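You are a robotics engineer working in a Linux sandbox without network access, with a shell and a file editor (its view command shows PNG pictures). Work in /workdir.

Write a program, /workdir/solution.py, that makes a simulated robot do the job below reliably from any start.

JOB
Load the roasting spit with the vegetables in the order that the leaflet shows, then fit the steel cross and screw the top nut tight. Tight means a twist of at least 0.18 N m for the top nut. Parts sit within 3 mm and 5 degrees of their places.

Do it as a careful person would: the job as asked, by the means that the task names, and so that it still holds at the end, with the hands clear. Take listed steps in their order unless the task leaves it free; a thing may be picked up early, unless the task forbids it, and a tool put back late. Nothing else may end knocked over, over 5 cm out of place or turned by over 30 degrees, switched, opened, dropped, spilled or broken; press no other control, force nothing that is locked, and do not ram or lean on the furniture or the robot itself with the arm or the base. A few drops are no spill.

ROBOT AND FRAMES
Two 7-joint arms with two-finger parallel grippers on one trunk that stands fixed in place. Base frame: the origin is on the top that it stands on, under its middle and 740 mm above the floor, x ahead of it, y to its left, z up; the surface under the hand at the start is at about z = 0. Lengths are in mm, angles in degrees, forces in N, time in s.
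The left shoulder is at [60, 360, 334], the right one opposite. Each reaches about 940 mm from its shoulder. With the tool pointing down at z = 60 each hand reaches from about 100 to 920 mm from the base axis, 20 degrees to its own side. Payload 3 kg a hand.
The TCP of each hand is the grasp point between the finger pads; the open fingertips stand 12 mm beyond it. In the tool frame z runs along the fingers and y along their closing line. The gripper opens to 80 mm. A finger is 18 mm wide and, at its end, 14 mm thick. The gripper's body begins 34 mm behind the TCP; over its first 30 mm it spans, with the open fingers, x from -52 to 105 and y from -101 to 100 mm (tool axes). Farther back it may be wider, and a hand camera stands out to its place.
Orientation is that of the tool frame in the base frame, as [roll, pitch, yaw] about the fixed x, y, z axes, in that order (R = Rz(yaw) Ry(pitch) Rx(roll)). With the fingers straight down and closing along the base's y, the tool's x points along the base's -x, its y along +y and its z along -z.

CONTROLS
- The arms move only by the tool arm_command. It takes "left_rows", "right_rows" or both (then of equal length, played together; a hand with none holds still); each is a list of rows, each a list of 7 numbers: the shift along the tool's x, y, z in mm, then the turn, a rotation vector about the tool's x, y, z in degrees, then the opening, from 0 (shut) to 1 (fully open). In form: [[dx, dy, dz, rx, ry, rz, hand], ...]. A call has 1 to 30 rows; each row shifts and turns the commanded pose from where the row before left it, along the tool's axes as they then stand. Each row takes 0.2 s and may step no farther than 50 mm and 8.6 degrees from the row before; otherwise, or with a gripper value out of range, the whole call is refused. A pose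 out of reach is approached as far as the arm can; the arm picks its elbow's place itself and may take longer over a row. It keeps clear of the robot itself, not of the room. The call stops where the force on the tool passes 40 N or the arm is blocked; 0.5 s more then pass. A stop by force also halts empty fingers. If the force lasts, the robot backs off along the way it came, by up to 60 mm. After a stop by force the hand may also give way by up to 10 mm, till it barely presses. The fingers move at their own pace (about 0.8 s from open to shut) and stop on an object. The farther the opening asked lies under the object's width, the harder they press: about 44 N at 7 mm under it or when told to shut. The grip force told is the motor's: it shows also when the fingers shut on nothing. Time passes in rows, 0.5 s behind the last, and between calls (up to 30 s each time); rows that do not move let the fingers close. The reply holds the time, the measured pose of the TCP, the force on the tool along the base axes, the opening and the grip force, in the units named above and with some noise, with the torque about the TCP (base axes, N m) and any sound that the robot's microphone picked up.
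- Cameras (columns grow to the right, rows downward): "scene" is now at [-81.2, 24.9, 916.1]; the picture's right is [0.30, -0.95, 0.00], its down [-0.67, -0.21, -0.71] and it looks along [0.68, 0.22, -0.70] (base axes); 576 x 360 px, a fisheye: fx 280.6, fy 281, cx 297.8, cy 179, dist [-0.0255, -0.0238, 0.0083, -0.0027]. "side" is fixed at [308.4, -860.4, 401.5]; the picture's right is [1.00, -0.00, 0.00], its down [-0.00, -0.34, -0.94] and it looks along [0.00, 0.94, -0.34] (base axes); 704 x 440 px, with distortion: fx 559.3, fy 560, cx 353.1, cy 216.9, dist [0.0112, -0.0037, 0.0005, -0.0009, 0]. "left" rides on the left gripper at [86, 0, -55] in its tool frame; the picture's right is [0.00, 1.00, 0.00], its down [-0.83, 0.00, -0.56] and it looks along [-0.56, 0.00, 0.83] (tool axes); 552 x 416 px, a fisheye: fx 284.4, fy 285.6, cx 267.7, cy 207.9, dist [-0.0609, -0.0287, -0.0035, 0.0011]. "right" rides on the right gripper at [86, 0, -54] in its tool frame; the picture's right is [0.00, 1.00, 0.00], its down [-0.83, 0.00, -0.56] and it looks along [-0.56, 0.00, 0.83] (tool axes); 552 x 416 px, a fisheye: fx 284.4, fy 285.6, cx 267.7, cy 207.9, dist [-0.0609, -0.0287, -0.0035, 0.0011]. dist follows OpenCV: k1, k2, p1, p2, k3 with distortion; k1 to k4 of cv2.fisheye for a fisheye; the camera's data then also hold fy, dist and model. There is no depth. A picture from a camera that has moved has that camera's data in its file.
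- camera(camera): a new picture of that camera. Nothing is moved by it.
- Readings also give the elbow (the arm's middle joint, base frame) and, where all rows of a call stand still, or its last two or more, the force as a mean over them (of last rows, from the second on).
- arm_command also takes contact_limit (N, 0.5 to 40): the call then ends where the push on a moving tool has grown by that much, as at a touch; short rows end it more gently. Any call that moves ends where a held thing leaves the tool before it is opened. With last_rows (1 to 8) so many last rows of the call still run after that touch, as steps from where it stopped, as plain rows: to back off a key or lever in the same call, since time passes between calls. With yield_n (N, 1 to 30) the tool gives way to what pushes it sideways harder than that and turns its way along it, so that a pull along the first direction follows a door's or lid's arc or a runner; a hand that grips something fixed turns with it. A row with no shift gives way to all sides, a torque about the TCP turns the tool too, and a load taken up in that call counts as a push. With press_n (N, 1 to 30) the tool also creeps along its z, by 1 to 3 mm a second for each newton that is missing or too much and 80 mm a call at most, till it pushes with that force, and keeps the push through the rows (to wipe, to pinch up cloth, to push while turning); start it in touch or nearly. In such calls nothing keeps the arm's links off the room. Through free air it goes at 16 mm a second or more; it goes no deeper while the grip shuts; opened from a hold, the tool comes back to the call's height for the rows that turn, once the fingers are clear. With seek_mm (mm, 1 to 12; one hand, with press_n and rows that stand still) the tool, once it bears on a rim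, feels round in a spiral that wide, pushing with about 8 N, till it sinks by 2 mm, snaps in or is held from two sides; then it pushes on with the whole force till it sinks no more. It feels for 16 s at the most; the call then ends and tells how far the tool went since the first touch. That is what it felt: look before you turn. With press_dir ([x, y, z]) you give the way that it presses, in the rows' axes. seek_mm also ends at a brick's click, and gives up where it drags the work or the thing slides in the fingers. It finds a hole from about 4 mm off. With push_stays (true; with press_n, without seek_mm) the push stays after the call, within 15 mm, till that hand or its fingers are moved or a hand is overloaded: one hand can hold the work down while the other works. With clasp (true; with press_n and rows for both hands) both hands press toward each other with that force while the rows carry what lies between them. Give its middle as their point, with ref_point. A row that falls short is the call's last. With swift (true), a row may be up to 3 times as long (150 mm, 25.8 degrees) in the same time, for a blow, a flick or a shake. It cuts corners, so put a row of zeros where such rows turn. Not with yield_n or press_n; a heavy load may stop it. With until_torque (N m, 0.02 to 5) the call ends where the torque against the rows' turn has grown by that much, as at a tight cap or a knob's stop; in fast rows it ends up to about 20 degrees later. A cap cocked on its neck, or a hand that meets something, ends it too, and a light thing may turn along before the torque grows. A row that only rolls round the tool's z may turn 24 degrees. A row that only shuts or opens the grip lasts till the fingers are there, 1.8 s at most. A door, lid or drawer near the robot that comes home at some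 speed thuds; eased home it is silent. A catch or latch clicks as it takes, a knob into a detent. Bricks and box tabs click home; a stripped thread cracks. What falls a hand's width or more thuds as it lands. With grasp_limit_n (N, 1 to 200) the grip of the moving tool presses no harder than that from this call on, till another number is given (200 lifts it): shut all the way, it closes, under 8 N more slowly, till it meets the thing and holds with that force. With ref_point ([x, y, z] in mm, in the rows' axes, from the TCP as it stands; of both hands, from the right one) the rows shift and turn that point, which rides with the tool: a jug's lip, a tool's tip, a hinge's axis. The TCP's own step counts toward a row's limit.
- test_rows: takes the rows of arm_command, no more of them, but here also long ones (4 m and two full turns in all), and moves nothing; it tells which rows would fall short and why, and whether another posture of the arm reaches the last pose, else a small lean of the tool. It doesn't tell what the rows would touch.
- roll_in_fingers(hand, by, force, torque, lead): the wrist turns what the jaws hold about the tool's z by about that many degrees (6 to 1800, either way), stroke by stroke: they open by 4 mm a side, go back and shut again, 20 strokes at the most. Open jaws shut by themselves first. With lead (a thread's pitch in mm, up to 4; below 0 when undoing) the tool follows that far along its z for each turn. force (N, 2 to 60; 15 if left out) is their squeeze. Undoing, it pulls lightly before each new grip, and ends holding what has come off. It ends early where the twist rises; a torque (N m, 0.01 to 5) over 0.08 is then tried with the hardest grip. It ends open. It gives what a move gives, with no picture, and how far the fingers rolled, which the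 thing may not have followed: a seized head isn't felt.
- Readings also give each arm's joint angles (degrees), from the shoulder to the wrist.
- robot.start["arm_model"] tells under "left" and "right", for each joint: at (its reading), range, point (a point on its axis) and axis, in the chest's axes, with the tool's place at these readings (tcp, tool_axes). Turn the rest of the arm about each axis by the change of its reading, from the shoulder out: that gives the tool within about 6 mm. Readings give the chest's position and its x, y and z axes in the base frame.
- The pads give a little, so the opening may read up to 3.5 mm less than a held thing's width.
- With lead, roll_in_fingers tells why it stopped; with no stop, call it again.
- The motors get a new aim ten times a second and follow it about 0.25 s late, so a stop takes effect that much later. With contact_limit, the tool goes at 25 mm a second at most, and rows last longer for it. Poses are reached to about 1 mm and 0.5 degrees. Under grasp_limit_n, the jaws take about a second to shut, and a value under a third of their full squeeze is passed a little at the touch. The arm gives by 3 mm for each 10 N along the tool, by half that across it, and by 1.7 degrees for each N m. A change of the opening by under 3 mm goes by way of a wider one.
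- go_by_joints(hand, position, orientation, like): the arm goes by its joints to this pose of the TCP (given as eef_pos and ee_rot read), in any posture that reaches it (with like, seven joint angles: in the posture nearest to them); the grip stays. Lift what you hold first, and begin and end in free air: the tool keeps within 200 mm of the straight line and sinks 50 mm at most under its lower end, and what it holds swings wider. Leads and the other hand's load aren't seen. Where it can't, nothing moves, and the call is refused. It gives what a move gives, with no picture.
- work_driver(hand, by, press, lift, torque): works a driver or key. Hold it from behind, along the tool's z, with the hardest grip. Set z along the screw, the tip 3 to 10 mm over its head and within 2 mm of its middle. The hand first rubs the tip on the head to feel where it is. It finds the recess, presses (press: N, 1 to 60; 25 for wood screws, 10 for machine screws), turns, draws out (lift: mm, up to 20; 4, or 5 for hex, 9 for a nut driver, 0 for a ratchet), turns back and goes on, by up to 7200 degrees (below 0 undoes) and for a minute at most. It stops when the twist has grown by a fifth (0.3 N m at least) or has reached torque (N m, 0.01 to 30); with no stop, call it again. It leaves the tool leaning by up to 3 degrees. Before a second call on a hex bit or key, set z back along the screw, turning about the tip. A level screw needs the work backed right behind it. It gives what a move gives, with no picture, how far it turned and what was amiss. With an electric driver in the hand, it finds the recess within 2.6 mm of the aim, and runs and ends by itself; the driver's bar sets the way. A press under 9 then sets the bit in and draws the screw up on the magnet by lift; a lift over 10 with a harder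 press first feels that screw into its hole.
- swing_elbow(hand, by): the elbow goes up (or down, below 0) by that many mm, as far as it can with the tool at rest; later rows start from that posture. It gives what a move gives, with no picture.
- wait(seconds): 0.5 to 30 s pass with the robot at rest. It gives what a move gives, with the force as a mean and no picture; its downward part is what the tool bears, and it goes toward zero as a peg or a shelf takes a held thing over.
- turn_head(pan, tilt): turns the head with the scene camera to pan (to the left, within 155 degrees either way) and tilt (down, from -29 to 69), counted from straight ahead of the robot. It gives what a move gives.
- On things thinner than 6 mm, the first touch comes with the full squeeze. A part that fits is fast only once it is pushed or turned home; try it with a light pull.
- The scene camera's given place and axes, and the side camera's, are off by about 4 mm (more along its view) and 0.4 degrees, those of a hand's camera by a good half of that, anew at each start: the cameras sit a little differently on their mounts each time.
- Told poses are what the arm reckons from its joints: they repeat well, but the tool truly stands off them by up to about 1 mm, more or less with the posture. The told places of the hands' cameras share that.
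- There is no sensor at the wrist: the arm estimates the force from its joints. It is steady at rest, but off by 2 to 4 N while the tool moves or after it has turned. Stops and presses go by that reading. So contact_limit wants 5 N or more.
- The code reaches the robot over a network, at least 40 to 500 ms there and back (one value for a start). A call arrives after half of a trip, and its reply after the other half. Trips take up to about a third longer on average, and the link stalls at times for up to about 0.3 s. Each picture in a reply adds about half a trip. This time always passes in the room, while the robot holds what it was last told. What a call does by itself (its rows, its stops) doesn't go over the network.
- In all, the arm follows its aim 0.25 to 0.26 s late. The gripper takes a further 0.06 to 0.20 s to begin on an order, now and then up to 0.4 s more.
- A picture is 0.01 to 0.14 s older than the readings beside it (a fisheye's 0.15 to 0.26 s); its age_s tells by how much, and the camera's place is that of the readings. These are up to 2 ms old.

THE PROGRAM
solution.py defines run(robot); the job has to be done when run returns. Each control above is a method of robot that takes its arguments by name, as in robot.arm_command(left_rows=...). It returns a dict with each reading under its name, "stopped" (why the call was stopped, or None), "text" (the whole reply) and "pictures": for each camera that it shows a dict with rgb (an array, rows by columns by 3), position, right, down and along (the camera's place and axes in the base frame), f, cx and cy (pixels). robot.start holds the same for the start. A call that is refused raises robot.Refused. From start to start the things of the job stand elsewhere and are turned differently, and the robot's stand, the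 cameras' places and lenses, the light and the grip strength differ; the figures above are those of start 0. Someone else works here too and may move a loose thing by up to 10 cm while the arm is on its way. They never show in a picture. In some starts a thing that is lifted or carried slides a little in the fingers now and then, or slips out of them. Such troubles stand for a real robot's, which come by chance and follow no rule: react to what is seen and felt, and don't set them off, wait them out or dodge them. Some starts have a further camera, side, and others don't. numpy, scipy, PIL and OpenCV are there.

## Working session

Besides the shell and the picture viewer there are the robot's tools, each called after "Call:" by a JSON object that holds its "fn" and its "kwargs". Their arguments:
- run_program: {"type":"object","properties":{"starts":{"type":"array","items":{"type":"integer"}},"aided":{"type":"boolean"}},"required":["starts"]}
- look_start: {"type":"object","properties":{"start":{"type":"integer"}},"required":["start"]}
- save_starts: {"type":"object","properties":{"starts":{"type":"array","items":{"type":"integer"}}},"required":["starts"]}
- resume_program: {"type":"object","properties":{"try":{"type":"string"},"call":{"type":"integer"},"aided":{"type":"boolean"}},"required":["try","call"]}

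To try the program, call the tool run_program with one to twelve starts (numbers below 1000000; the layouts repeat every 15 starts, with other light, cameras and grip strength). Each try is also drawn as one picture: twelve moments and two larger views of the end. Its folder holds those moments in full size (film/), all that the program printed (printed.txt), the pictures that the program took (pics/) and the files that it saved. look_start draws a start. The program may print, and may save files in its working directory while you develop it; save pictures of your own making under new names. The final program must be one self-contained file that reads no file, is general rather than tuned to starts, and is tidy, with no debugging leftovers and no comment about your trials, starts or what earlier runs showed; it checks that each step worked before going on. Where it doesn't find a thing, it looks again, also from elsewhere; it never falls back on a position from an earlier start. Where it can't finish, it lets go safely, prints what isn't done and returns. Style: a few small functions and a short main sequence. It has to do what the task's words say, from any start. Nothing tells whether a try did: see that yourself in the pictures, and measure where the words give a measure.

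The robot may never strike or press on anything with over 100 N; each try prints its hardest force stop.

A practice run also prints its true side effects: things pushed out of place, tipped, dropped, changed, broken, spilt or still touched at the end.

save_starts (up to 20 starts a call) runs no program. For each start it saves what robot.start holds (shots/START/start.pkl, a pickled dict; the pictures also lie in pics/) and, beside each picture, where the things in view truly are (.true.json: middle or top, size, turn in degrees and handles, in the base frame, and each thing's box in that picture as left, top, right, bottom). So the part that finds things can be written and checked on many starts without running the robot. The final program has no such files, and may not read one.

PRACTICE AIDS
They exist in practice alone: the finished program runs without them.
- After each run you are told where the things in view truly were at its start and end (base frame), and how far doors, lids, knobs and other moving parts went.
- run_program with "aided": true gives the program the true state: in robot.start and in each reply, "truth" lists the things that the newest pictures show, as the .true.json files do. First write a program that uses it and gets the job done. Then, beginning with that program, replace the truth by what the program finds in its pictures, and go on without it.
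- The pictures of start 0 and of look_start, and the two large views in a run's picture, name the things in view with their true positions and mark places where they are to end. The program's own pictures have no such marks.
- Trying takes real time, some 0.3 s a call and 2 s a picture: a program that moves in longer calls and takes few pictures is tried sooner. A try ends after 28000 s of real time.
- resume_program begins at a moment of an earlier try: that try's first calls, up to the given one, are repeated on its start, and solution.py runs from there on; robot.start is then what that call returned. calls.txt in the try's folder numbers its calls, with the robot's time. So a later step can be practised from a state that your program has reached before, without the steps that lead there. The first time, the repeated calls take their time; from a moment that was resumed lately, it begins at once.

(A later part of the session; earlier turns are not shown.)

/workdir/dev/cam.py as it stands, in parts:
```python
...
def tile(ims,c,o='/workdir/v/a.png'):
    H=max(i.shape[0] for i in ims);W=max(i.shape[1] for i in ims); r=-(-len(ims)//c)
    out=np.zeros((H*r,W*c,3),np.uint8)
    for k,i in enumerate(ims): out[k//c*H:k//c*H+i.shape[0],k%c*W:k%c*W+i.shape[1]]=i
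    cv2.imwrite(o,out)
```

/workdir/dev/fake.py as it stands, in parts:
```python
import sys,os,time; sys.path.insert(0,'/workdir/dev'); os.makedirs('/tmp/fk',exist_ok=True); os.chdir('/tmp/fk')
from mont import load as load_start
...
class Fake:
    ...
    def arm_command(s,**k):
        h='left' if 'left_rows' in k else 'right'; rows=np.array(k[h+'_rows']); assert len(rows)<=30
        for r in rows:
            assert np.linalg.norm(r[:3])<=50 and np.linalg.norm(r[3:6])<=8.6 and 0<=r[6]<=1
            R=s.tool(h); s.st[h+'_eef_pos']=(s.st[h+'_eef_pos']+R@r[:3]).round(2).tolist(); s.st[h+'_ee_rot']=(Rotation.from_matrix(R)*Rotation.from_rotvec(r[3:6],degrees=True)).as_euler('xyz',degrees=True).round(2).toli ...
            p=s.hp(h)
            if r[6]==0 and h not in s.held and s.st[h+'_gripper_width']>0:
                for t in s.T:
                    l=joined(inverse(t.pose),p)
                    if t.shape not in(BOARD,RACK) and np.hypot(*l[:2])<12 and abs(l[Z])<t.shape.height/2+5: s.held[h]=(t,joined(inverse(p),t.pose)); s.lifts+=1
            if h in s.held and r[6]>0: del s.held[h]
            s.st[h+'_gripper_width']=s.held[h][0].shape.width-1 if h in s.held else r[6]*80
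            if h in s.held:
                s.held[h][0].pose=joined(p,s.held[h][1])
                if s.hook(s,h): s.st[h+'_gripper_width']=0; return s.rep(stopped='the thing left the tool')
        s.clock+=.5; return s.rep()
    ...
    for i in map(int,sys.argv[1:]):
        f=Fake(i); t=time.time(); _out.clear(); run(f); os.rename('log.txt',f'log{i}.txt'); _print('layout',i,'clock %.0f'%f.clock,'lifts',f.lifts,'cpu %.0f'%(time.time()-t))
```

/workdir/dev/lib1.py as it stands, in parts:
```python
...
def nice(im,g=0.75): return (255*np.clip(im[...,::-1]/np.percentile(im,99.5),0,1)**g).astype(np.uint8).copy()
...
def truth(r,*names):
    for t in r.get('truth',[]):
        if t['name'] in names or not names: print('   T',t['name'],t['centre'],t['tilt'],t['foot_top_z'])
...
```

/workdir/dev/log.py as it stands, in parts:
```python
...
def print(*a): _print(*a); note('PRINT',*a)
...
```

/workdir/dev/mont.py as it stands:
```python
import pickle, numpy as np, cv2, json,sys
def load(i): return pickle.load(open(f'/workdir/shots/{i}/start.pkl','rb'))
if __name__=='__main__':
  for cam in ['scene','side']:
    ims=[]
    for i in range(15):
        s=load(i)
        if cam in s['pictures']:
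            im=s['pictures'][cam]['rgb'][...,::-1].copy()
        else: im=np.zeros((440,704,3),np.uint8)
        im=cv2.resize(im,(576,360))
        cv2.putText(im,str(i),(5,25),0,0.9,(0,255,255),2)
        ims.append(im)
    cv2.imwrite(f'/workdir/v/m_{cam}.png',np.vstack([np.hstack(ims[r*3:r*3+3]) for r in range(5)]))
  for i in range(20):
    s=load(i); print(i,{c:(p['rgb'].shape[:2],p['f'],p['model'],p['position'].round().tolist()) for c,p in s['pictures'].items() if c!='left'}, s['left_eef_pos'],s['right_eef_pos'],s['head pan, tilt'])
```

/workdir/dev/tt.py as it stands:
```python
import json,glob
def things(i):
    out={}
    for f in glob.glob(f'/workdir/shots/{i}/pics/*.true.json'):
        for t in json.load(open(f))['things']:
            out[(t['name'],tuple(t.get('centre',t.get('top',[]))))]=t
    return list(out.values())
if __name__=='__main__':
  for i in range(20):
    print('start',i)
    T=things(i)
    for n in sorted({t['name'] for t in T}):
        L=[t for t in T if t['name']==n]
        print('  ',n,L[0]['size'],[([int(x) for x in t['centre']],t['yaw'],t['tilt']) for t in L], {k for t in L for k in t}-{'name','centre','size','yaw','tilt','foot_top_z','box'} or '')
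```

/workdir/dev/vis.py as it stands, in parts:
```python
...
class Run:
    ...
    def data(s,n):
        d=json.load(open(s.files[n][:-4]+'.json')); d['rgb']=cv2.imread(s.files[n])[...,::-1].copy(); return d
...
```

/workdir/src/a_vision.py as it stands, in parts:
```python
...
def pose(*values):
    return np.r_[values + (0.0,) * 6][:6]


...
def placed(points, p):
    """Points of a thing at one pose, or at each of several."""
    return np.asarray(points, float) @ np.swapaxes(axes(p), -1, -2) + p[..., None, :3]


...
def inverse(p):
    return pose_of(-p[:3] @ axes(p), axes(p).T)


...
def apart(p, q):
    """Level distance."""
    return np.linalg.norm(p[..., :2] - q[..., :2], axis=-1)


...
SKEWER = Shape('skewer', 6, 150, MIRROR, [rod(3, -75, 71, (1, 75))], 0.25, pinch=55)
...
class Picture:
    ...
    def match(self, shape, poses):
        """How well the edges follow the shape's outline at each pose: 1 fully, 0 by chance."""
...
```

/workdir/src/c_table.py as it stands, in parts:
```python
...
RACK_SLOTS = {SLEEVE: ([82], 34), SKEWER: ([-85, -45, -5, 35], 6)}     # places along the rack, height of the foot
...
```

```bash
cd /workdir; python - <<'E'
s=open('dev/fake.py').read()
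s=s.replace("if h in s.held and r[6]>0: del s.held[h]","""if h in s.held and r[6]>0:
                t=s.held.pop(h)[0]
                if apart(t.pose,s.pan)<90: t.pose[Z]=t.shape.height/2+(12 if t.shape in RACK_SLOTS else max([38.2]+[o.pose[Z]+o.shape.height/2 for o in s.T if o is not t and o.shape is not SKEWER and apart(o.pose,t.pose)<5]))""")
s=s.replace("os.makedirs('/tmp/fk',exist_ok=True); os.chdir('/tmp/fk')","os.makedirs('/tmp/fk/%d'%os.getpid(),exist_ok=True); os.chdir('/tmp/fk/%d'%os.getpid())").replace("f'log{i}.txt'","f'../log{i}.txt'")
open('dev/fake.py','w').write(s)
E
(OMP_NUM_THREADS=1 OPENBLAS_NUM_THREADS=1 nohup python -u dev/fake.py 1 2 3 4 5 6 7 8 9 11 13 14 > /tmp/fk/out.txt 2>&1 &) ; sleep 240; cat /tmp/fk/out.txt
```

```text
Done: the spit is loaded and its nut is tight.
layout 1 clock 645 lifts 24 cpu 106
Done: the spit is loaded and its nut is tight.
layout 2 clock 625 lifts 24 cpu 81
```

Call:
{"fn": "run_program", "kwargs": {"starts": [0,1,2,7], "aided": true}}

```text
start 0: the program ran to its end; ended at 1294 s after 648 calls; force stops 1, the hardest at 40 N; side effects: none; picture: runs/009_start0/film.png
truly, at the start (base frame, mm): spit pan middle [282.0, -10.0, 88.0], turned -91.0 degrees; post sleeve middle [427.0, -395.0, 101.0], turned -88.0 degrees; skewer middle [423.0, -229.0, 81.0], turned -88.0 degrees; new potato middle [190.0, 220.0, 27.0], turned -108.0 degrees; carrot chunk middle [259.0, 194.0, 22.0], turned -108.0 degrees; red onion middle [329.0, 168.0, 25.0], turned -108.0 degrees; skewer middle [424.0, -269.0, 81.0], turned -88.0 degrees; red onion middle [347.0, 242.0, 25.0], turned -28.0 degrees; carrot chunk middle [278.0, 268.0, 22.0], turned -28.0 degrees; new potato middle [208.0, 294.0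, 27.0], turned -28.0 degrees; skewer middle [425.0, -309.0, 81.0], turned -88.0 degrees; new potato middle [238.0, 365.0, 27.0], turned 52.0 degrees; carrot chunk middle [307.0, 338.0, 22.0], turned 52.0 degrees; red onion middle [376.0, 312.0, 25.0], turned 52.0 degrees; skewer middle [427.0, -349.0, 81.0], turned -88.0 degrees; red onion middle [395.0, 386.0, 25.0], turned 132.0 degrees
truly, at the end (base frame, mm): spit pan middle [282.0, -10.0, 88.0], turned -91.0 degrees; post sleeve middle [282.0, -11.0, 79.0], turned -61.0 degrees; skewer middle [323.0, -52.0, 87.0], turned -1.0 degrees; new potato middle [241.0, 32.0, 56.0], turned -92.0 degrees; carrot chunk middle [324.0, 29.0, 85.0], turned -141.0 degrees; red onion middle [325.0, 31.0, 54.0], turned 176.0 degrees; skewer middle [240.0, -51.0, 87.0], turned -76.0 degrees; red onion middle [241.0, -50.0, 54.0], turned -89.0 degrees; carrot chunk middle [241.0, 31.0, 89.0], turned 26.0 degrees; new potato middle [322.0, -51.0, 56.0], turned -13.0 degrees; skewer middle [242.0, 31.0, 87.0], turned -31.0 degrees; new potato middle [238.0, 362.0, 27.0], turned 53.0 degrees; carrot chunk middle [242.0, -51.0, 85.0], turned -24.0 degrees; red onion middle [242.0, 31.0, 120.0], turned 97.0 degrees; skewer middle [324.0, 30.0, 87.0], turned -76.0 degrees; red onion middle [395.0, 386.0, 25.0], turned 132.0 degrees
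potato: the fingers missed the potato
potato: the left arm stopped short: stopped in row 17 (left hand): the force on the tool passed its limit at 40 N (the readings are from after the stop); the commanded pose is now the measured one
potato: the fingers missed the potato
potato: the fingers missed the potato
potato: the fingers missed the potato
potato: the fingers missed the potato
potato: the fingers missed the potato
potato: the fingers missed the potato
potato: the fingers missed the potato
potato: the fingers missed the potato
potato: the fingers missed the potato
potato: the fingers missed the potato
potato: the fingers missed the potato
potato: the fingers missed the potato
Stopped: the potato could not be fitted. Not fitted: potato, onion, cross, nut

start 1: the program crashed; ended at 330 s after 210 calls; force stops 0; side effects: none; picture: runs/009_start1/film.png
truly, at the start (base frame, mm): spit pan middle [271.0, -25.0, 88.0], turned -99.0 degrees; post sleeve middle [389.0, -399.0, 101.0], turned -97.0 degrees; skewer middle [410.0, -235.0, 81.0], turned -97.0 degrees; new potato middle [177.0, 232.0, 27.0], turned -114.0 degrees; carrot chunk middle [244.0, 200.0, 22.0], turned -114.0 degrees; red onion middle [311.0, 168.0, 25.0], turned -114.0 degrees; skewer middle [405.0, -275.0, 81.0], turned -97.0 degrees; red onion middle [335.0, 240.0, 25.0], turned -34.0 degrees; carrot chunk middle [269.0, 272.0, 22.0], turned -34.0 degrees; new potato middle [202.0, 304.0, 27.0], turned -34.0 degrees; skewer middle [401.0, -314.0, 81.0], turned -97.0 degrees; new potato middle [238.0, 372.0, 27.0], turned 46.0 degrees; carrot chunk middle [305.0, 339.0, 22.0], turned 46.0 degrees; red onion middle [371.0, 307.0, 25.0], turned 46.0 degrees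; skewer middle [396.0, -354.0, 81.0], turned -97.0 degrees; red onion middle [396.0, 379.0, 25.0], turned 126.0 degrees
truly, at the end (base frame, mm): spit pan middle [271.0, -25.0, 88.0], turned -99.0 degrees; post sleeve middle [271.0, -25.0, 79.0], turned -54.0 degrees; skewer middle [306.0, -72.0, 87.0], turned -24.0 degrees; new potato middle [237.0, 23.0, 56.0], turned -106.0 degrees; carrot chunk middle [244.0, 200.0, 22.0], turned -114.0 degrees; red onion middle [317.0, 9.0, 54.0], turned 179.0 degrees; skewer middle [224.0, -58.0, 87.0], turned -84.0 degrees; red onion middle [224.0, -58.0, 54.0], turned -102.0 degrees; carrot chunk middle [269.0, 272.0, 22.0], turned -34.0 degrees; new potato middle [202.0, 304.0, 27.0], turned -34.0 degrees; skewer middle [237.0, 23.0, 87.0], turned -39.0 degrees; new potato middle [238.0, 372.0, 27.0], turned 46.0 degrees; carrot chunk middle [305.0, 339.0, 22.0], turned 46.0 degrees; red onion middle [371.0, 307.0, 25.0], turned 46.0 degrees; skewer middle [318.0, 9.0, 87.0], turned -84.0 degrees; red onion middle [396.0, 379.0, 25.0], turned 126.0 degrees
skewer: things have moved round the skewer
Traceback (most recent call last):
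  File "solution.py", line 811, in run
    try: _run(r)
         ~~~~^^^
  File "solution.py", line 775, in run
    cook.fit(part)
    ~~~~~~~~^^^^^^
  File "solution.py", line 722, in fit
    self.pick(part.shape)
    ~~~~~~~~~^^^^^^^^^^^^
  File "solution.py", line 611, in pick
    self.table.update(from_aside, thing.pose, 130)
    ~~~~~~~~~~~~~~~~~^^^^^^^^^^^^^^^^^^^^^^^^^^^^^
  File "solution.py", line 464, in update
    self.loose = [t for t in self.loose if apart(t.pose, centre) > reach - 10 or not picture.shows(t.points())]
                                                                                     ^^^^^^^^^^^^^
AttributeError: 'NoneType' object has no attribute 'shows'

start 2: the program ran to its end; ended at 1199 s after 718 calls; force stops 7, the hardest at 43 N; side effects: none; picture: runs/009_start2/film.png
truly, at the start (base frame, mm): spit pan middle [342.0, -23.0, 88.0], turned -88.0 degrees; post sleeve middle [405.0, -348.0, 101.0], turned -100.0 degrees; skewer middle [435.0, -185.0, 81.0], turned -100.0 degrees; new potato middle [240.0, 177.0, 27.0], turned -99.0 degrees; carrot chunk middle [313.0, 163.0, 22.0], turned -99.0 degrees; red onion middle [386.0, 148.0, 25.0], turned -99.0 degrees; skewer middle [428.0, -225.0, 81.0], turned -100.0 degrees; red onion middle [392.0, 224.0, 25.0], turned -19.0 degrees; carrot chunk middle [319.0, 239.0, 22.0], turned -19.0 degrees; new potato middle [247.0, 253.0, 27.0], turned -19.0 degrees; skewer middle [421.0, -264.0, 81.0], turned -100.0 degrees; new potato middle [265.0, 328.0, 27.0], turned 61.0 degrees; carrot chunk middle [337.0, 313.0, 22.0], turned 61.0 degrees; red onion middle [410.0, 298.0, 25.0], turned 61.0 degrees; skewer middle [414.0, -304.0, 81.0], turned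 -100.0 degrees; red onion middle [416.0, 374.0, 25.0], turned 141.0 degrees
truly, at the end (base frame, mm): spit pan middle [342.0, -23.0, 88.0], turned -88.0 degrees; post sleeve middle [341.0, -23.0, 79.0], turned -58.0 degrees; skewer middle [384.0, -63.0, 87.0], turned -12.0 degrees; new potato middle [300.0, 16.0, 56.0], turned -81.0 degrees; carrot chunk middle [381.0, 19.0, 85.0], turned -111.0 degrees; red onion middle [381.0, 130.0, 27.0], turned -42.0 degrees; skewer middle [302.0, -66.0, 87.0], turned -88.0 degrees; red onion middle [303.0, -65.0, 54.0], turned -136.0 degrees; carrot chunk middle [300.0, 15.0, 89.0], turned 25.0 degrees; new potato middle [227.0, 229.0, 26.0], turned -60.0 degrees; skewer middle [299.0, 16.0, 87.0], turned -28.0 degrees; new potato middle [384.0, -62.0, 56.0], turned 67.0 degrees; carrot chunk middle [302.0, -66.0, 85.0], turned 21.0 degrees; red onion middle [382.0, 20.0, 54.0], turned 76.0 degrees; skewer middle [381.0, 19.0, 87.0], turned -88.0 degrees; red onion middle [300.0, 16.0, 120.0], turned 175.0 degrees
onion: the right arm stopped short: stopped in row 8 (right hand): the held thing left the tool; the commanded pose is now the measured one
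onion: the onion is no longer where it was
potato: the right arm stopped short: stopped in row 10 (right hand): the held thing left the tool; the commanded pose is now the measured one
potato: the left arm stopped short: stopped in row 17 (left hand): the force on the tool passed its limit at 43 N (the readings are from after the stop); the commanded pose is now the measured one
potato: the left arm stopped short: stopped in row 17 (left hand): the force on the tool passed its limit at 40 N (the readings are from after the stop); the commanded pose is now the measured one
potato: the left arm stopped short: stopped in row 17 (left hand): the force on the tool passed its limit at 40 N (the readings are from after the stop); the commanded pose is now the measured one
potato: the fingers missed the potato
potato: the left arm stopped short: stopped in row 16 (left hand): the force on the tool passed its limit at 40 N (the readings are from after the stop); the commanded pose is now the measured one
potato: the left arm stopped short: stopped in row 17 (left hand): the force on the tool passed its limit at 40 N (the readings are from after the stop); the commanded pose is now the measured one
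potato: the left arm stopped short: stopped in row 16 (left hand): the force on the tool passed its limit at 40 N (the readings are from after the stop); the commanded pose is now the measured one
potato: the left arm stopped short: stopped in row 17 (left hand): the force on the tool passed its limit at 40 N (the readings are from after the stop); the commanded pose is now the measured one
potato: things have moved round the potato
potato: things have moved round the potato
potato: things have moved round the potato
potato: things have moved round the potato
potato: no potato is to be seen
potato: things have moved round the potato
potato: things have moved round the potato
potato: no potato is to be seen
potato: no potato is to be seen
potato: no potato is to be seen
potato: no potato is to be seen
potato: things have moved round the potato
Stopped: the potato could not be fitted. Not fitted: potato, onion, cross, nut

start 7: the program ran to its end; ended at 622 s after 336 calls; force stops 8, the hardest at 40 N; side effects: sp onion2 is still touched; picture: runs/009_start7/film.png
truly, at the start (base frame, mm): spit pan middle [318.0, 265.0, 88.0], turned -92.0 degrees; post sleeve middle [431.0, -64.0, 101.0], turned -88.0 degrees; skewer middle [426.0, 102.0, 81.0], turned -88.0 degrees; new potato middle [229.0, 459.0, 27.0], turned -72.0 degrees; carrot chunk middle [300.0, 478.0, 22.0], turned -72.0 degrees; red onion middle [371.0, 498.0, 25.0], turned -72.0 degrees; skewer middle [428.0, 62.0, 81.0], turned -88.0 degrees; red onion middle [343.0, 568.0, 25.0], turned 8.0 degrees; carrot chunk middle [271.0, 549.0, 22.0], turned 8.0 degrees; new potato middle [200.0, 529.0, 27.0], turned 8.0 degrees; skewer middle [429.0, 22.0, 81.0], turned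 -88.0 degrees; new potato middle [183.0, 603.0, 27.0], turned 88.0 degrees; carrot chunk middle [254.0, 623.0, 22.0], turned 88.0 degrees; red onion middle [326.0, 642.0, 25.0], turned 88.0 degrees; skewer middle [431.0, -18.0, 81.0], turned -88.0 degrees; red onion middle [297.0, 713.0, 25.0], turned 168.0 degrees
truly, at the end (base frame, mm): spit pan middle [318.0, 265.0, 88.0], turned -92.0 degrees; post sleeve middle [317.0, 265.0, 79.0], turned -62.0 degrees; skewer middle [358.0, 222.0, 87.0], turned -32.0 degrees; new potato middle [229.0, 459.0, 27.0], turned -72.0 degrees; carrot chunk middle [300.0, 478.0, 22.0], turned -72.0 degrees; red onion middle [362.0, 304.0, 54.0], turned -85.0 degrees; skewer middle [276.0, 225.0, 87.0], turned -77.0 degrees; red onion middle [439.0, 206.0, 55.0], turned -7.0 degrees; carrot chunk middle [271.0, 549.0, 22.0], turned 8.0 degrees; new potato middle [278.0, 309.0, 56.0], turned -84.0 degrees; skewer middle [279.0, 308.0, 87.0], turned -32.0 degrees; new potato middle [182.0, 604.0, 27.0], turned 85.0 degrees; carrot chunk middle [254.0, 623.0, 22.0], turned 88.0 degrees; red onion middle [379.0, 241.0, 752.0], turned 4.0 degrees; skewer middle [362.0, 304.0, 87.0], turned -78.0 degrees; red onion middle [297.0, 713.0, 25.0], turned 168.0 degrees
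potato: the fingers missed the potato
potato: the fingers missed the potato
potato: the fingers missed the potato
onion: the left arm stopped short: stopped in row 17 (left hand): the force on the tool passed its limit at 40 N (the readings are from after the stop); the commanded pose is now the measured one
onion: the left arm stopped short: stopped in row 8 (left hand): the force on the tool passed its limit at 40 N (the readings are from after the stop); the commanded pose is now the measured one
onion: the left arm stopped short: stopped in row 8 (left hand): the force on the tool passed its limit at 40 N (the readings are from after the stop); the commanded pose is now the measured one
onion: the left arm stopped short: stopped in row 8 (left hand): the force on the tool passed its limit at 40 N (the readings are from after the stop); the commanded pose is now the measured one
onion: things have moved round the onion
onion: the left arm stopped short: stopped in row 17 (left hand): the force on the tool passed its limit at 40 N (the readings are from after the stop); the commanded pose is now the measured one
onion: the left arm stopped short: stopped in row 8 (left hand): the force on the tool passed its limit at 40 N (the readings are from after the stop); the commanded pose is now the measured one
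onion: the left arm stopped short: stopped in row 8 (left hand): the force on the tool passed its limit at 40 N (the readings are from after the stop); the commanded pose is now the measured one
onion: the left arm stopped short: stopped in row 8 (left hand): the force on the tool passed its limit at 40 N (the readings are from after the stop); the commanded pose is now the measured one
Stopped: the onion could not be fitted. Not fitted: onion, potato, carrot, carrot, carrot, carrot, potato, onion, potato, onion, cross, nut
```

```bash
cat /tmp/fk/out.txt
```

```text
Done: the spit is loaded and its nut is tight.
layout 1 clock 645 lifts 24 cpu 106
Done: the spit is loaded and its nut is tight.
layout 2 clock 625 lifts 24 cpu 81
Done: the spit is loaded and its nut is tight.
layout 3 clock 666 lifts 25 cpu 103
Done: the spit is loaded and its nut is tight.
layout 4 clock 612 lifts 23 cpu 111
nut: things have moved round the nut
nut: no nut is to be seen
nut: no nut is to be seen
nut: no nut is to be seen
nut: no nut is to be seen
nut: no nut is to be seen
nut: no nut is to be seen
nut: no nut is to be seen
nut: no nut is to be seen
nut: no nut is to be seen
Stopped: the nut could not be fitted. Not fitted: nut
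layout 5 clock 826 lifts 24 cpu 149
Done: the spit is loaded and its nut is tight.
layout 6 clock 619 lifts 24 cpu 93
onion: things have moved round the onion
onion: no onion is within reach
onion: no onion is within reach
onion: no onion is within reach
onion: no onion is within reach
onion: no onion is within reach
onion: no onion is within reach
onion: no onion is within reach
onion: no onion is within reach
onion: no onion is within reach
onion: no onion is within reach
onion: no onion is within reach
onion: no onion is within reach
Stopped: the onion could not be fitted. Not fitted: onion, cross, nut
layout 7 clock 828 lifts 28 cpu 176
Done: the spit is loaded and its nut is tight.
layout 8 clock 886 lifts 31 cpu 96
carrot: things have moved round the carrot
Done: the spit is loaded and its nut is tight.
layout 9 clock 849 lifts 30 cpu 109
cross: there is no room to set the cross down
cross: there is no room to set the cross down
cross: there is no room to set the cross down
cross: there is no room to set the cross down
cross: there is no room to set the cross down
cross: there is no room to set the cross down
cross: there is no room to set the cross down
cross: there is no room to set the cross down
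cross: there is no room to set the cross down
cross: there is no room to set the cross down
cross: there is no room to set the cross down
Stopped: the cross could not be fitted. Not fitted: cross, nut
layout 11 clock 570 lifts 21 cpu 80
Done: the spit is loaded and its nut is tight.
layout 13 clock 624 lifts 24 cpu 91
Done: the spit is loaded and its nut is tight.
layout 14 clock 638 lifts 24 cpu 96
```

```bash
cd /workdir/runs; for s in 0 2 7; do echo == $s; grep -B1 "fingers missed" 009_start$s/log.txt | grep '#' | head -3 | cut -c1-200; grep -m2 -B5 "PRINT.*force on the tool" 009_start$s/log.txt | cut -c1-210; done; echo == 1; tail -8 009_start1/log.txt | cut -c1-330
```

```text
== 0
   #329 505s/823 arm_ r  [237.8, 364.6, 33.6] [179.9, 0.0, 28.2] F [1.0, 1.3, -0.7] Mz 0.06 w 35.1 44.0 q [51, 67, 39, 70, -44, 58, -113]
   #403 616s/986 arm_ r  [237.0, 364.4, 34.8] [-180.0, 0.0, -15.1] F [-0.5, -0.5, -1.3] Mz 0.05 w 35.1 43.9 q [47, 70, 46, 69, -51, 60, -67] stops so far: 1, the hardest at 40 N
   #425 679s/1083 arm_ r  [238.8, 363.6, 33.7] [-180.0, -0.1, -15.5] F [-0.5, -2.8, 0.0] Mz -0.13 w 35.1 43.8 q [50, 67, 40, 70, -44, 58, -69] stops so far: 1, the hardest at 40 N
   #332 514s/833 arm_ r  [381.8, -243.4, 749.2] [-179.9, 20.0, -159.9] F [1.0, 3.7, -0.6] Mz -0.04 w 53.2 0.1 q [-27, -37, 20, 90, 22, 105, -19]
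   #333 test_rows left every row is in reach
PICK potato left [255.8 438.7  27.   -0.3   0.    0. ] [258.4 439.4  31.2  14.7 -32.    0. ]
   #334 test_rows left every row is in reach
   #335 519s/837 arm_ l  [370.1, 501.8, 232.2] [179.8, -31.8, 174.3] F [-0.2, -1.3, 0.0] Mz 0.31 w 57.5 0.1 q [-4, -10, -13, 143, -15, 76, -16] stops so far: 1, the hardest at 40 N stopped in row 17 (left hand)
PRINT potato: the left arm stopped short: stopped in row 17 (left hand): the force on the tool passed its limit at 40 N (the readings are from after the stop); the commanded pose is now the measured one
== 2
   #385 617s/955 arm_ l  [273.7, 403.8, 31.6] [-179.9, -32.3, -152.2] F [0.8, -0.5, 0.3] Mz -0.15 w 35.1 41.0 q [-20, 11, 5, 165, 10, 37, 3] stops so far: 3, the hardest at 43 N
   #355 572s/898 arm_ r  [379.7, -245.3, 749.4] [179.8, 19.9, -160.2] F [-0.5, 2.4, -3.8] Mz -0.22 w 49.5 0.0 q [-31, -38, 21, 90, 25, 107, -21]
   #356 test_rows left every row is in reach
PICK potato left [270.2 403.6  27.   -0.    0.    0. ] [272.5 405.   31.2  30.  -32.    0. ]
   #357 test_rows left every row is in reach
   #358 577s/903 arm_ l  [361.9, 495.1, 226.9] [179.4, -31.9, -170.5] F [-0.3, 0.4, -0.9] Mz -0.13 w 58.1 0.0 q [-26, -9, 5, 144, -6, 77, -9] stops so far: 1, the hardest at 43 N stopped in row 17 (left hand): 
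PRINT potato: the left arm stopped short: stopped in row 17 (left hand): the force on the tool passed its limit at 43 N (the readings are from after the stop); the commanded pose is now the measured one
--
   #362 test_rows right right hand would fall short: row 9, 10, 11 (row 9: the arm would meet the other arm; short by 27.0 mm and 5.0 degrees; another posture of the arm reaches the last pose)
   #363 test_rows left every row is in reach
PICK potato left [270.2 403.6  27.   -0.    0.    0. ] [272.5 405.   31.2  30.  -32.    0. ]
   #364 test_rows left every row is in reach
   #365 588s/916 arm_ l  [361.4, 494.3, 229.2] [-179.7, -31.8, -170.7] F [0.3, -0.5, -1.8] Mz -0.04 w 58.1 0.1 q [-24, -10, 3, 144, -5, 77, -9] stops so far: 2, the hardest at 43 N stopped in row 17 (left hand)
PRINT potato: the left arm stopped short: stopped in row 17 (left hand): the force on the tool passed its limit at 40 N (the readings are from after the stop); the commanded pose is now the measured one
== 7
   #186 349s/530 arm_ l  [182.9, 604.5, 32.6] [-179.9, -12.0, -118.1] F [0.6, -0.8, -0.5] Mz 0.1 w 35.5 37.3 q [-67, 9, 3, 168, -3, 15, 1]
   #215 402s/603 arm_ r  [437.7, 205.9, 25.5] [-179.9, -0.1, -166.0] F [-0.7, 0.8, 0.5] Mz 0.1 w 35.5 36.5 q [-87, -61, 135, 90, 52, 51, 15]
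   #227 426s/630 arm_ l  [182.4, 605.2, 33.0] [179.8, -12.1, -118.1] F [-0.3, 0.2, 1.7] Mz -0.13 w 35.2 37.3 q [-46, 9, -14, 168, 9, 15, -8]
   #279 519s/754 arm_ l  [342.2, 568.3, 31.8] [-179.9, 0.0, -134.4] F [1.0, -1.1, -1.8] Mz 0.04 w 39.0 37.0 q [-29, 15, -3, 162, 16, 3, -3]
   #280 521s/758 arm_ l  [342.0, 567.5, 224.8] [-179.9, 0.0, -134.9] F [1.3, -1.7, -3.1] Mz -0.2 w 39.0 36.7 q [-22, -26, -16, 162, -10, 44, 16]
   #281 test_rows left every row is in reach
SET DOWN [437.9 205.3  17.    0.    0.    0. ] [438.1 205.4  22.1  15.    0.    0. ]
   #282 526s/766 arm_ l  [437.5, 202.6, 58.7] [179.9, -0.3, -165.4] F [-0.8, -0.5, -1.5] Mz 0.09 w 39.0 36.4 q [10, 14, 10, 153, -10, 14, 45] stops so far: 1, the hardest at 40 N stopped in row 17 (left hand): 
PRINT onion: the left arm stopped short: stopped in row 17 (left hand): the force on the tool passed its limit at 40 N (the readings are from after the stop); the commanded pose is now the measured one
   #283 528s/769 arm_ l  [437.7, 203.5, 224.9] [179.9, -0.3, -165.3] F [-1.1, 0.5, -2.8] Mz -0.03 w 39.0 36.5 q [8, -15, 15, 152, 6, 43, 33] stops so far: 1, the hardest at 40 N
   #284 529s/770 arm_ l  [437.7, 203.5, 224.9] [179.9, -0.3, -165.3] F [-0.8, 0.5, -2.9] Mz -0.02 w 39.0 36.3 q [8, -15, 15, 152, 6, 43, 33] stops so far: 1, the hardest at 40 N
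   #285 test_rows left every row is in reach
SET DOWN [437.9 205.3  17.    0.    0.    0. ] [438.1 205.4  22.1  15.    0.    0. ]
   #286 532s/776 arm_ l  [440.1, 205.7, 56.3] [179.9, 0.0, -165.1] F [-1.4, -1.4, -1.3] Mz -0.01 w 39.2 37.3 q [8, 15, 11, 153, -12, 13, 46] stops so far: 2, the hardest at 40 N stopped in row 8 (left hand): th
PRINT onion: the left arm stopped short: stopped in row 8 (left hand): the force on the tool passed its limit at 40 N (the readings are from after the stop); the commanded pose is now the measured one
== 1
   #204 test_rows right right hand would fall short: row 6, 7 (row 6: the arm would meet the robot's body; short by 17.0 mm and 0.0 degrees; no clear posture reaches the last pose from here; it does with the tool turned by [-7.0, 13.0, 0.0] degrees about the base axes)
   #205 test_rows right right hand would fall short: row 6, 7 (row 6: the arm would meet the robot's body; short by 17.0 mm and 0.0 degrees; no clear posture reaches the last pose from here; it does with the tool turned by [-4.0, 15.0, 0.0] degrees about the base axes)
   #206 test_rows right right hand would fall short: row 6, 7 (row 6: the arm would meet the robot's body; short by 17.0 mm and 0.0 degrees; no clear posture reaches the last pose from here; it does with the tool turned by [0.0, 15.0, 0.0] degrees about the base axes)
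   #207 test_rows right right hand would fall short: row 7 (row 7: the arm would meet the other arm; short by 109.0 mm and 0.0 degrees; another posture of the arm reaches the last pose)
   #208 test_rows right right hand would fall short: row 7 (row 7: the arm would meet the other arm; short by 109.0 mm and 0.0 degrees; another posture of the arm reaches the last pose)
   #209 test_rows right right hand would fall short: row 7 (row 7: the arm would meet the other arm; short by 109.0 mm and 0.0 degrees; another posture of the arm reaches the last pose)
   #210 test_rows right every row is in reach
PICK potato right [201.4 304.7  27.   -0.2   0.    0. ] [203.1 305.7  31.6  29.8 -24.    0. ]
```

```bash
cd /workdir/runs; grep -B7 -A2 "PRINT.*left the tool" 009_start2/log.txt | cut -c1-300
```

```text
   #145 252s/399 arm_ r {'contact_limit': 12} [386.2, 148.2, 31.0] [179.8, -0.1, -62.0] F [2.1, -0.9, 1.3] Mz 0.0 w 58.1 0.1 q [47, 38, 10, 113, -12, 30, -52]
   #146 253s/403 arm_ r  [386.2, 148.2, 31.0] [179.8, -0.1, -62.0] F [1.9, -1.1, 1.4] Mz 0.0 w 39.0 40.4 q [47, 38, 10, 113, -12, 30, -52]
load [ 0.   0.  -4.5  0.   0.1  0. ]
   #147 255s/405 arm_ r  [386.0, 148.1, 31.6] [179.8, -0.1, -62.0] F [1.8, -1.1, 1.0] Mz -0.01 w 39.0 41.8 q [47, 38, 10, 113, -12, 30, -52]
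   #148 test_rows right every row is in reach
INSERT onion [381.4  19.3  55.2   2.3   0.    0. ] [381.4  19.3 133.   47.3  -0.1   0. ]
   #149 257s/409 arm_ r  [385.7, 134.9, 226.4] [-179.7, 0.1, -68.5] F [-1.1, 0.8, 1.7] Mz -0.08 w 0.0 31.5 q [42, 15, 15, 116, -5, 49, -51] stopped in row 8 (right hand): the held thing left the tool; the commanded pose is now the measured one
PRINT onion: the right arm stopped short: stopped in row 8 (right hand): the held thing left the tool; the commanded pose is now the measured one
   #150 258s/410 arm_ r  [385.6, 135.2, 226.3] [-179.7, 0.1, -68.5] F [-1.4, 0.4, 1.7] Mz -0.09 w 17.9 0.0 q [42, 15, 15, 116, -5, 49, -51]
   #151 260s/411 arm_ r  [385.6, 135.2, 226.3] [-179.7, 0.1, -68.5] F [-1.4, 0.4, 1.8] Mz -0.07 w 17.9 0.0 q [42, 15, 15, 116, -5, 49, -51]
--
   #227 373s/588 arm_ r {'contact_limit': 12} [246.2, 253.3, 35.5] [179.9, 0.2, -61.8] F [0.8, 0.3, 0.5] Mz -0.03 w 58.1 0.0 q [63, 42, 11, 105, -12, 34, -37]
   #228 375s/591 arm_ r  [246.3, 253.3, 35.0] [179.9, 0.2, -62.2] F [-0.4, -0.6, 0.0] Mz -0.05 w 37.8 41.1 q [63, 42, 10, 105, -12, 34, -37]
load [-0.5  0.  -5.7  0.  -0.2  0. ]
   #229 376s/592 arm_ r  [246.3, 253.3, 35.0] [179.9, 0.2, -62.2] F [-0.4, -0.3, -0.6] Mz -0.06 w 37.8 40.8 q [63, 42, 10, 105, -12, 34, -37]
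   #230 test_rows right every row is in reach
INSERT potato [384.8 -62.6  57.2   2.3   0.    0. ] [384.4 -62.3 133.  137.3   0.2   0. ]
   #231 379s/596 arm_ r  [308.0, 160.2, 224.8] [-179.8, 0.2, -56.4] F [0.2, -1.1, 1.8] Mz -0.02 w 0.0 32.0 q [49, 12, 16, 120, -4, 48, -56] heard: thud stopped in row 10 (right hand): the held thing left the tool; the commanded pose is now the measured one
PRINT potato: the right arm stopped short: stopped in row 10 (right hand): the held thing left the tool; the commanded pose is now the measured one
   #232 380s/597 arm_ r  [307.4, 161.1, 225.2] [-179.8, 0.1, -56.4] F [1.6, -2.8, 1.6] Mz -0.04 w 17.9 0.0 q [49, 12, 16, 120, -4, 48, -56]
   #233 381s/598 arm_ r  [307.4, 161.1, 225.2] [-179.8, 0.1, -56.4] F [1.8, -2.6, 1.5] Mz -0.02 w 17.9 0.0 q [49, 12, 16, 120, -4, 48, -56]
```

```bash
cd /workdir/dev; cat > held.py <<'E'
from vis import *
import re
np.set_printoptions(precision=1)
def vecs(l): return [np.array(v.split(),float) for v in re.findall(r'\[([^\]]*)\]',l)]
def held(d):
    r=Run(d); n=None; out=[]
    for l in open(r.d+'/log.txt'):
        m=re.match(r'\s+#(\d+) camera',l)
        if m: n=int(m[1])
        if l.startswith('held'):
            name=l.split()[1]; v=vecs(l); h=r.looks[n]['hand']; T=[t for t in r.truth[n] if name in t['name'] and np.linalg.norm(t['centre']-h[:3])<90]
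            out.append((n,name,v[0],v[1],float(l.split()[-1]),(placed([T[0]['centre']],inverse(h))[0],T[0]['tilt']) if T else None,r.looks[n]['width']))
    return r,out
if __name__=='__main__':
  for d in sys.argv[1:]:
    print(d)
    for n,name,was,seen,q,T,w in held(d)[1]: print(n,name,was[[0,2,4]],'seen',(seen-was)[[0,1,2,4,5]],'%.2f'%q,*(('true',T[0]-was[:3],T[1]) if T else ()),w)
E
python held.py 009_start0 009_start2; cd ../runs; for s in 0 1 2 7; do echo $s $(grep -c seek_mm 009_start$s/log.txt) $(grep -c "'contact_limit': 9.*stopped" 009_start$s/log.txt) $(grep -c "^pan \[" 009_start$s/log.txt); done; grep -h "^seated\|^pan check" 009_start0/log.txt | cut -c1-70 | paste - - 
```

```text
009_start0
49 sleeve [ -0.2 -60.    0.1] seen [ 2.5  0.  -0.9 -1.7  0.4] 0.60 true [-0.9  0.3 -0.5] 0 17.0
70 skewer [ -0.3 -60.4   0.1] seen [-0.2 -0.  -0.4 -1.7  0. ] 0.61 true [-1.3 -0.2  0.4] 0 5.1
90 skewer [ -0.1 -59.8  -0.1] seen [ 2.2 -0.1  1.1 -0.7  0. ] 0.65 true [-0.6 -0.1  0.5] 0 5.1
110 skewer [ -0.4 -59.4  -0.1] seen [ 2.4 -0.1 -0.6 -0.3  0.1] 0.58 true [-0.6  0.1 -0.5] 0 5.1
130 skewer [  0.  -59.1   0. ] seen [ 1.8 -0.   1.1 -0.8  0.1] 0.60 true [-0.8  0.7 -0.1] 0 5.1
150 onion [-0.2 -4.9 -0.2] seen [-0.9 -0.2  0.5 -0.2 -0.3] 0.58 true [ 0.5 -0.4 -1.9] 0 39.4
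170 potato [ 0.2 -4.9  0.1] seen [ 1.5 -0.1 -1.4 -0.5  0.9] 0.57 true [ 1.  -0.2 -2.9] 0 37.8
190 onion [ 0.2 -4.6  0.1] seen [-1.1 -0.2  0.3 -0.3 -0.4] 0.61 true [ 0.7  0.2 -2.3] 0 39.4
211 potato [-0.2 -4.8  0.1] seen [-0.3 -0.  -0.8 -1.4 -0.3] 0.58 true [-0.5  0.4 -1.9] 0 36.7
232 carrot [-0.2 -4.9  0.2] seen [ 0.7 -0.   0.1 -0.3  0.7] 0.58 true [ 0.  -0.6 -1. ] 0 31.6
253 carrot [ 0.1 -5.1  0. ] seen [ 0.5 -0.1 -0.7 -0.7 -0.2] 0.66 true [-0.2  0.1 -1.7] 0 30.5
273 carrot [ 0.1 -5.3  0. ] seen [ 0.7 -0.2 -0.1 -0.6 -0.4] 0.67 true [-0.2 -0.5 -1.2] 0 29.7
295 carrot [ 0.4 -5.5 12.1] seen [ 0.6 -0.2 -0.5 -0.5 -1.1] 0.63 31.6
312 carrot [-0.5 -4.2 -0.1] seen [-0.1 -0.1 -0.6 -0.8 -0.4] 0.62 30.2
350 potato [ 0.2 -4.6 31.9] seen [ 0.   0.1 -0.9 -0.1  1.5] 0.45 true [-62.4  -7.4 -57.1] 0 35.9
367 potato [ 0.5 -5.2 -0.2] seen [ 0.7 -0.4  0.3  0.1 -2.4] 0.60 36.7
387 onion [-0.3 -5.   0.2] seen [-1.   0.1  0.  -0.2  0.3] 0.52 true [ 0.1 -0.2 -2. ] 0 38.9
009_start2
49 sleeve [ -0.  -61.1  -0. ] seen [ 3.1 -0.3 -1.7 -1.9  0.2] 0.57 true [-0.6  0.6  0.4] 0 17.2
70 skewer [ -0.4 -59.5   0. ] seen [ 2.  -0.3 -0.7  0.4  0.1] 0.68 true [ 0.3 -0.7 -0. ] 0 5.5
90 skewer [ -0.3 -59.8   0. ] seen [ 3.2 -0.4 -0.5 -1.   0.1] 0.69 true [-0.5  0.1 -0.2] 0 5.5
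110 skewer [  0.4 -60.3   0.1] seen [ 0.3  0.2 -0.9 -1.8  0.9] 0.63 true [-0.7 -0.2  0.2] 0 5.5
130 skewer [ -0.1 -59.8  -0. ] seen [ 2.2 -0.2  0.5 -0.6  0.2] 0.61 true [-0.3  0.4 -0.6] 1 5.1
171 onion [-0.1 -4.8 -0. ] seen [-0.7  0.2  0.6  0.2  0.9] 0.58 true [ 0.6 -0.1 -1.2] 0 38.2
191 potato [-0.2 -5.2 -0.2] seen [ 0.1 -0.  -0.5 -0.4  1. ] 0.64 true [-0.   0.1 -2.2] 0 37.4
211 onion [ 0.1 -5.  -0.1] seen [-1.6 -0.2  0.4 -0.2 -0. ] 0.57 true [ 0.3  0.1 -2.5] 0 39.4
247 potato [-0.1 -5.2  0.1] seen [ 0.3 -0.4 -0.5 -0.4 -1.2] 0.59 true [ 0.7 -0.6 -1.8] 0 36.3
267 carrot [-0.1 -5.4  0. ] seen [ 0.1 -0.   0.  -0.4  0.1] 0.71 true [-0.2 -0.4 -0.7] 0 29.6
287 carrot [ 0.1 -5.5  0. ] seen [ 0.3 -0.2 -0.2  1.6 -0.9] 0.69 true [-0.3 -0.1 -0.6] 0 29.6
307 carrot [-0.3 -4.9 -0.1] seen [ 0.  -0.3  0.3 -0.6  0.3] 0.68 true [-0.5  0.8 -0.6] 0 30.4
328 carrot [-0.1 -4.8 11.8] seen [-0.6 -0.2  1.1 -0.7 -0.4] 0.64 31.6
345 carrot [ 0.  -5.5 -0. ] seen [ 0.3 -0.2 -0.4 -1.  -0.5] 0.66 31.6
441 potato [-1.6 -5.5 11.8] seen [ 0.  -0.4 -0.8 -0.1 -1.7] 0.55 37.4
458 potato [ 0.1 -5.6 -0. ] seen [ 0.  -0.3 -0.5  0.  -1.3] 0.61 37.4
480 onion [-0.4 -5.4 -0.1] seen [ 0.2  0.3 -0.4  0.4 -0.2] 0.53 true [ 1.1  0.5 -2.6] 0 38.6
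497 onion [ 0.3 -4.9  0.1] seen [-1.3 -0.1  0.4  0.   0.3] 0.50 true [ 0.1 -0.  -1.7] 0 39.0
0 0 0 2
1 0 0 2
2 0 0 2
7 0 0 2
pan check [-0.1 -0.3  0.   0.   0.   0. ] 0.9169797380912353	seated [ 0.   0.5  0.  -0.2  0.   0. ] 0.39599476974339354 True
pan check [-0.2  0.2  0.   0.   0.   0. ] 0.8387068794060313	seated [2.7 1.8 0.  0.  0.  0. ] 0.6217259501373394 True
pan check [-0.5 -0.   0.   0.   0.   0. ] 0.8383580918577447	seated [-1.1  1.5  0.  -0.   0.   0. ] 0.6606283162009853 True
pan check [ 0.1 -0.2  0.   0.   0.   0. ] 0.8590432423336065	seated [ 1.4 -0.1  0.   0.   0.   0. ] 0.5964689381577774 True
pan check [0.1 0.4 0.  0.  0.  0. ] 0.8182841094906182	seated [-3.1  0.6  0.   0.   0.   0. ] 0.6438075744585546 True
pan check [-0.1  0.1  0.   0.   0.   0. ] 0.7348486363318887	seated [ 1.4  1.6  0.  -0.7  0.   0. ] 0.4190985744016819 True
pan check [-0.3  0.3  0.   0.   0.   0. ] 0.6578462892047585	seated [-2.3  1.3  0.  -1.1  0.   0. ] 0.5011264859796284 True
pan check [-0.2 -0.2  0.   0.   0.   0. ] 0.6508272962231567	seated [ 0.9 -0.5  0.  -1.   0.   0. ] 0.5590850306120572 True
pan check [0.1 0.1 0.  0.  0.  0. ] 0.5769677079528015	seated [-1.4  0.8  0.  -0.7  0.   0. ] 0.6698174880480173 True
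pan check [-0.1  0.3  0.   0.   0.   0. ] 0.3657303608142834	seated [-0.5 -0.8  0.   0.7  0.   0. ] 0.6464465319402809 True
pan check [-0.5 -0.1  0.   0.   0.   0. ] 0.3489489399022905	seated [-1.3  0.   0.   0.1  0.   0. ] 0.6441611419335549 True
pan check [-0.2 -0.2  0.   0.   0.   0. ] 0.40374061480469037	seated [ 1.3 -0.2  0.  -0.1  0.   0. ] 0.6379067410852611 True
pan check [0.2 0.  0.  0.  0.  0. ] 0.3808498624955914	seated [ 1.   0.   0.  -0.1  0.   0. ] 0.6455513314776123 True
pan check [0.1 0.3 0.  0.  0.  0. ] 0.2863695440014133	seated [ 0.3  0.3  0.  -0.6  0.   0. ] 0.5806557912478352 True
pan check [-0.5  0.   0.   0.   0.   0. ] 0.2806303230187996	seated [ 0.9 -0.1  0.  -0.7  0.   0. ] 0.41338159075498027 True
```

View /workdir/runs/009_start2/film.png

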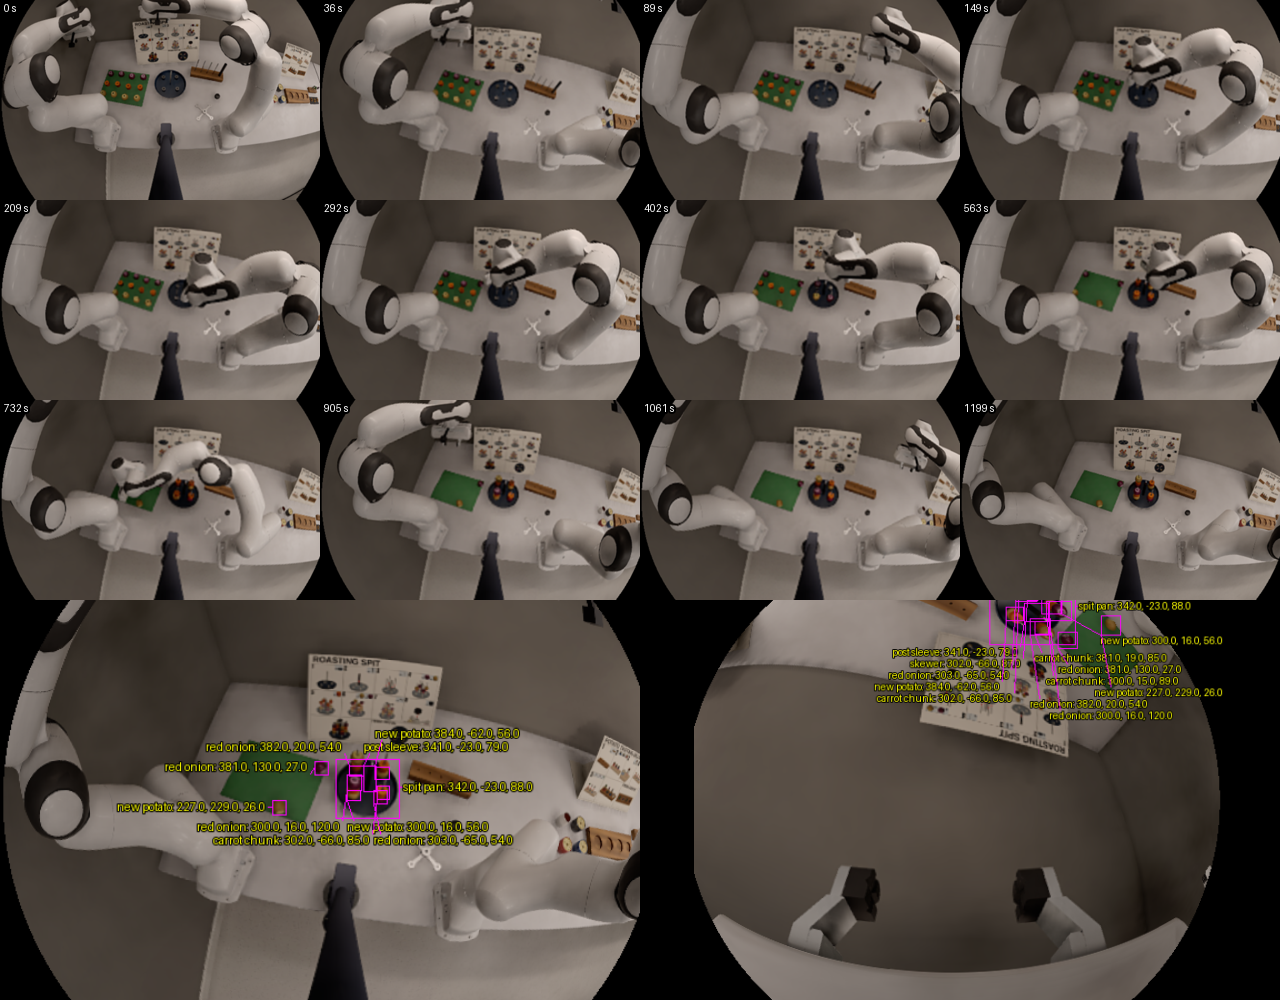

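```bash
cd /workdir/dev; cat > pics.py <<'E'
from vis import *
r=Run(sys.argv[1]); ims=[]
for a in sys.argv[2:]:
    n=min(k for k in r.ns if k>=int(a)); im=nice(r.data(n)['rgb']); cv2.putText(im,str(n),(5,20),0,.7,(0,255,0),2); ims.append(im)
tile(ims,min(3,len(ims)))
E
python - <<'E'
from vis import *
r=Run('009_start2')
for n in r.ns:
    if n in (min(k for k in r.ns if k>149),min(k for k in r.ns if k>231),r.ns[-1]): print(n,[(t['name'],t['centre'],t['yaw'],t['tilt']) for t in r.truth[n] if t['tilt']>5])
E
python pics.py 009_start2 152 156 234
```

```text
155 [('red onion', [381.0, 130.0, 27.0], -42.0, 90)]
238 [('red onion', [381.0, 130.0, 27.0], -42.0, 90), ('new potato', [227.0, 229.0, 26.0], -60.0, 90)]
716 [('red onion', [381.0, 130.0, 27.0], -42.0, 90), ('new potato', [227.0, 229.0, 26.0], -60.0, 90)]
```

View /workdir/v/a.png

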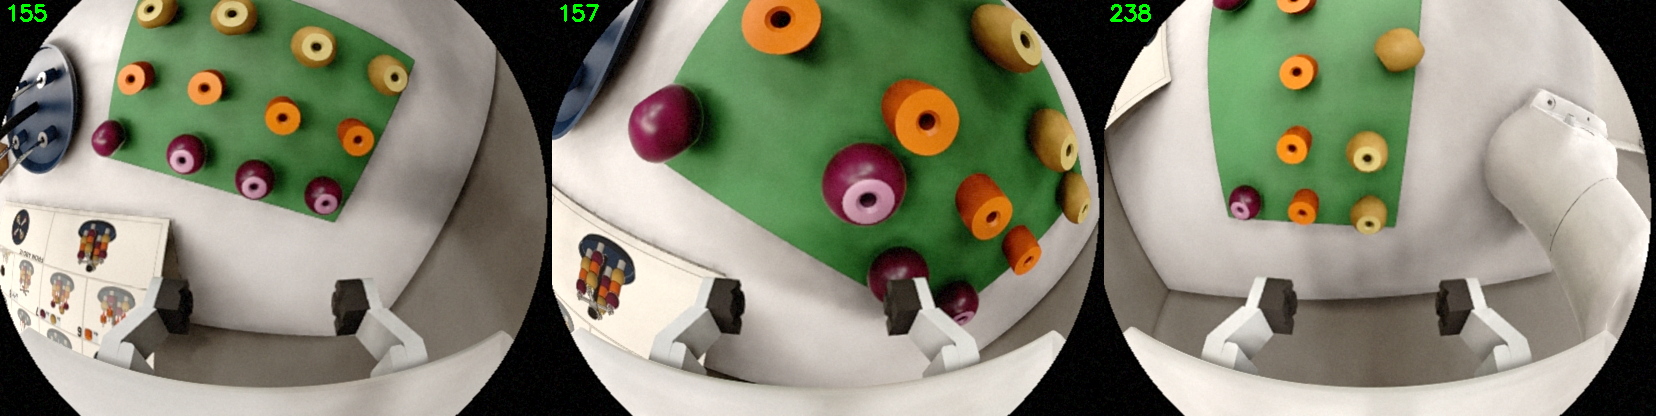

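```bash
cd /workdir/dev; python - <<'E'
from vis import *
ims=[]
def c(f,x,y,h,w=None):
    d=pickle.load(open(glob.glob('/workdir/runs/'+f+'*.pkl')[0],'rb'))['pic']; im=nice(d['rgb'],.5); ims.append(cv2.resize(im[y-h:y+h,x-h:x+h],(440,440),interpolation=cv2.INTER_CUBIC))
c('007_start0/s_003',268,280,60); c('007_start0/s_006',268,215,60); c('007_start0/s_007',268,310,80); c('007_start0/s_008',268,310,80)
c('004_start0/s_008',274,170,25); c('004_start0/s_008',272,325,45); c('003_start0/s_021',276,208,200); c('003_start0/s_022',276,208,200)
tile(ims,4)
E
```

```text
(no output)
```

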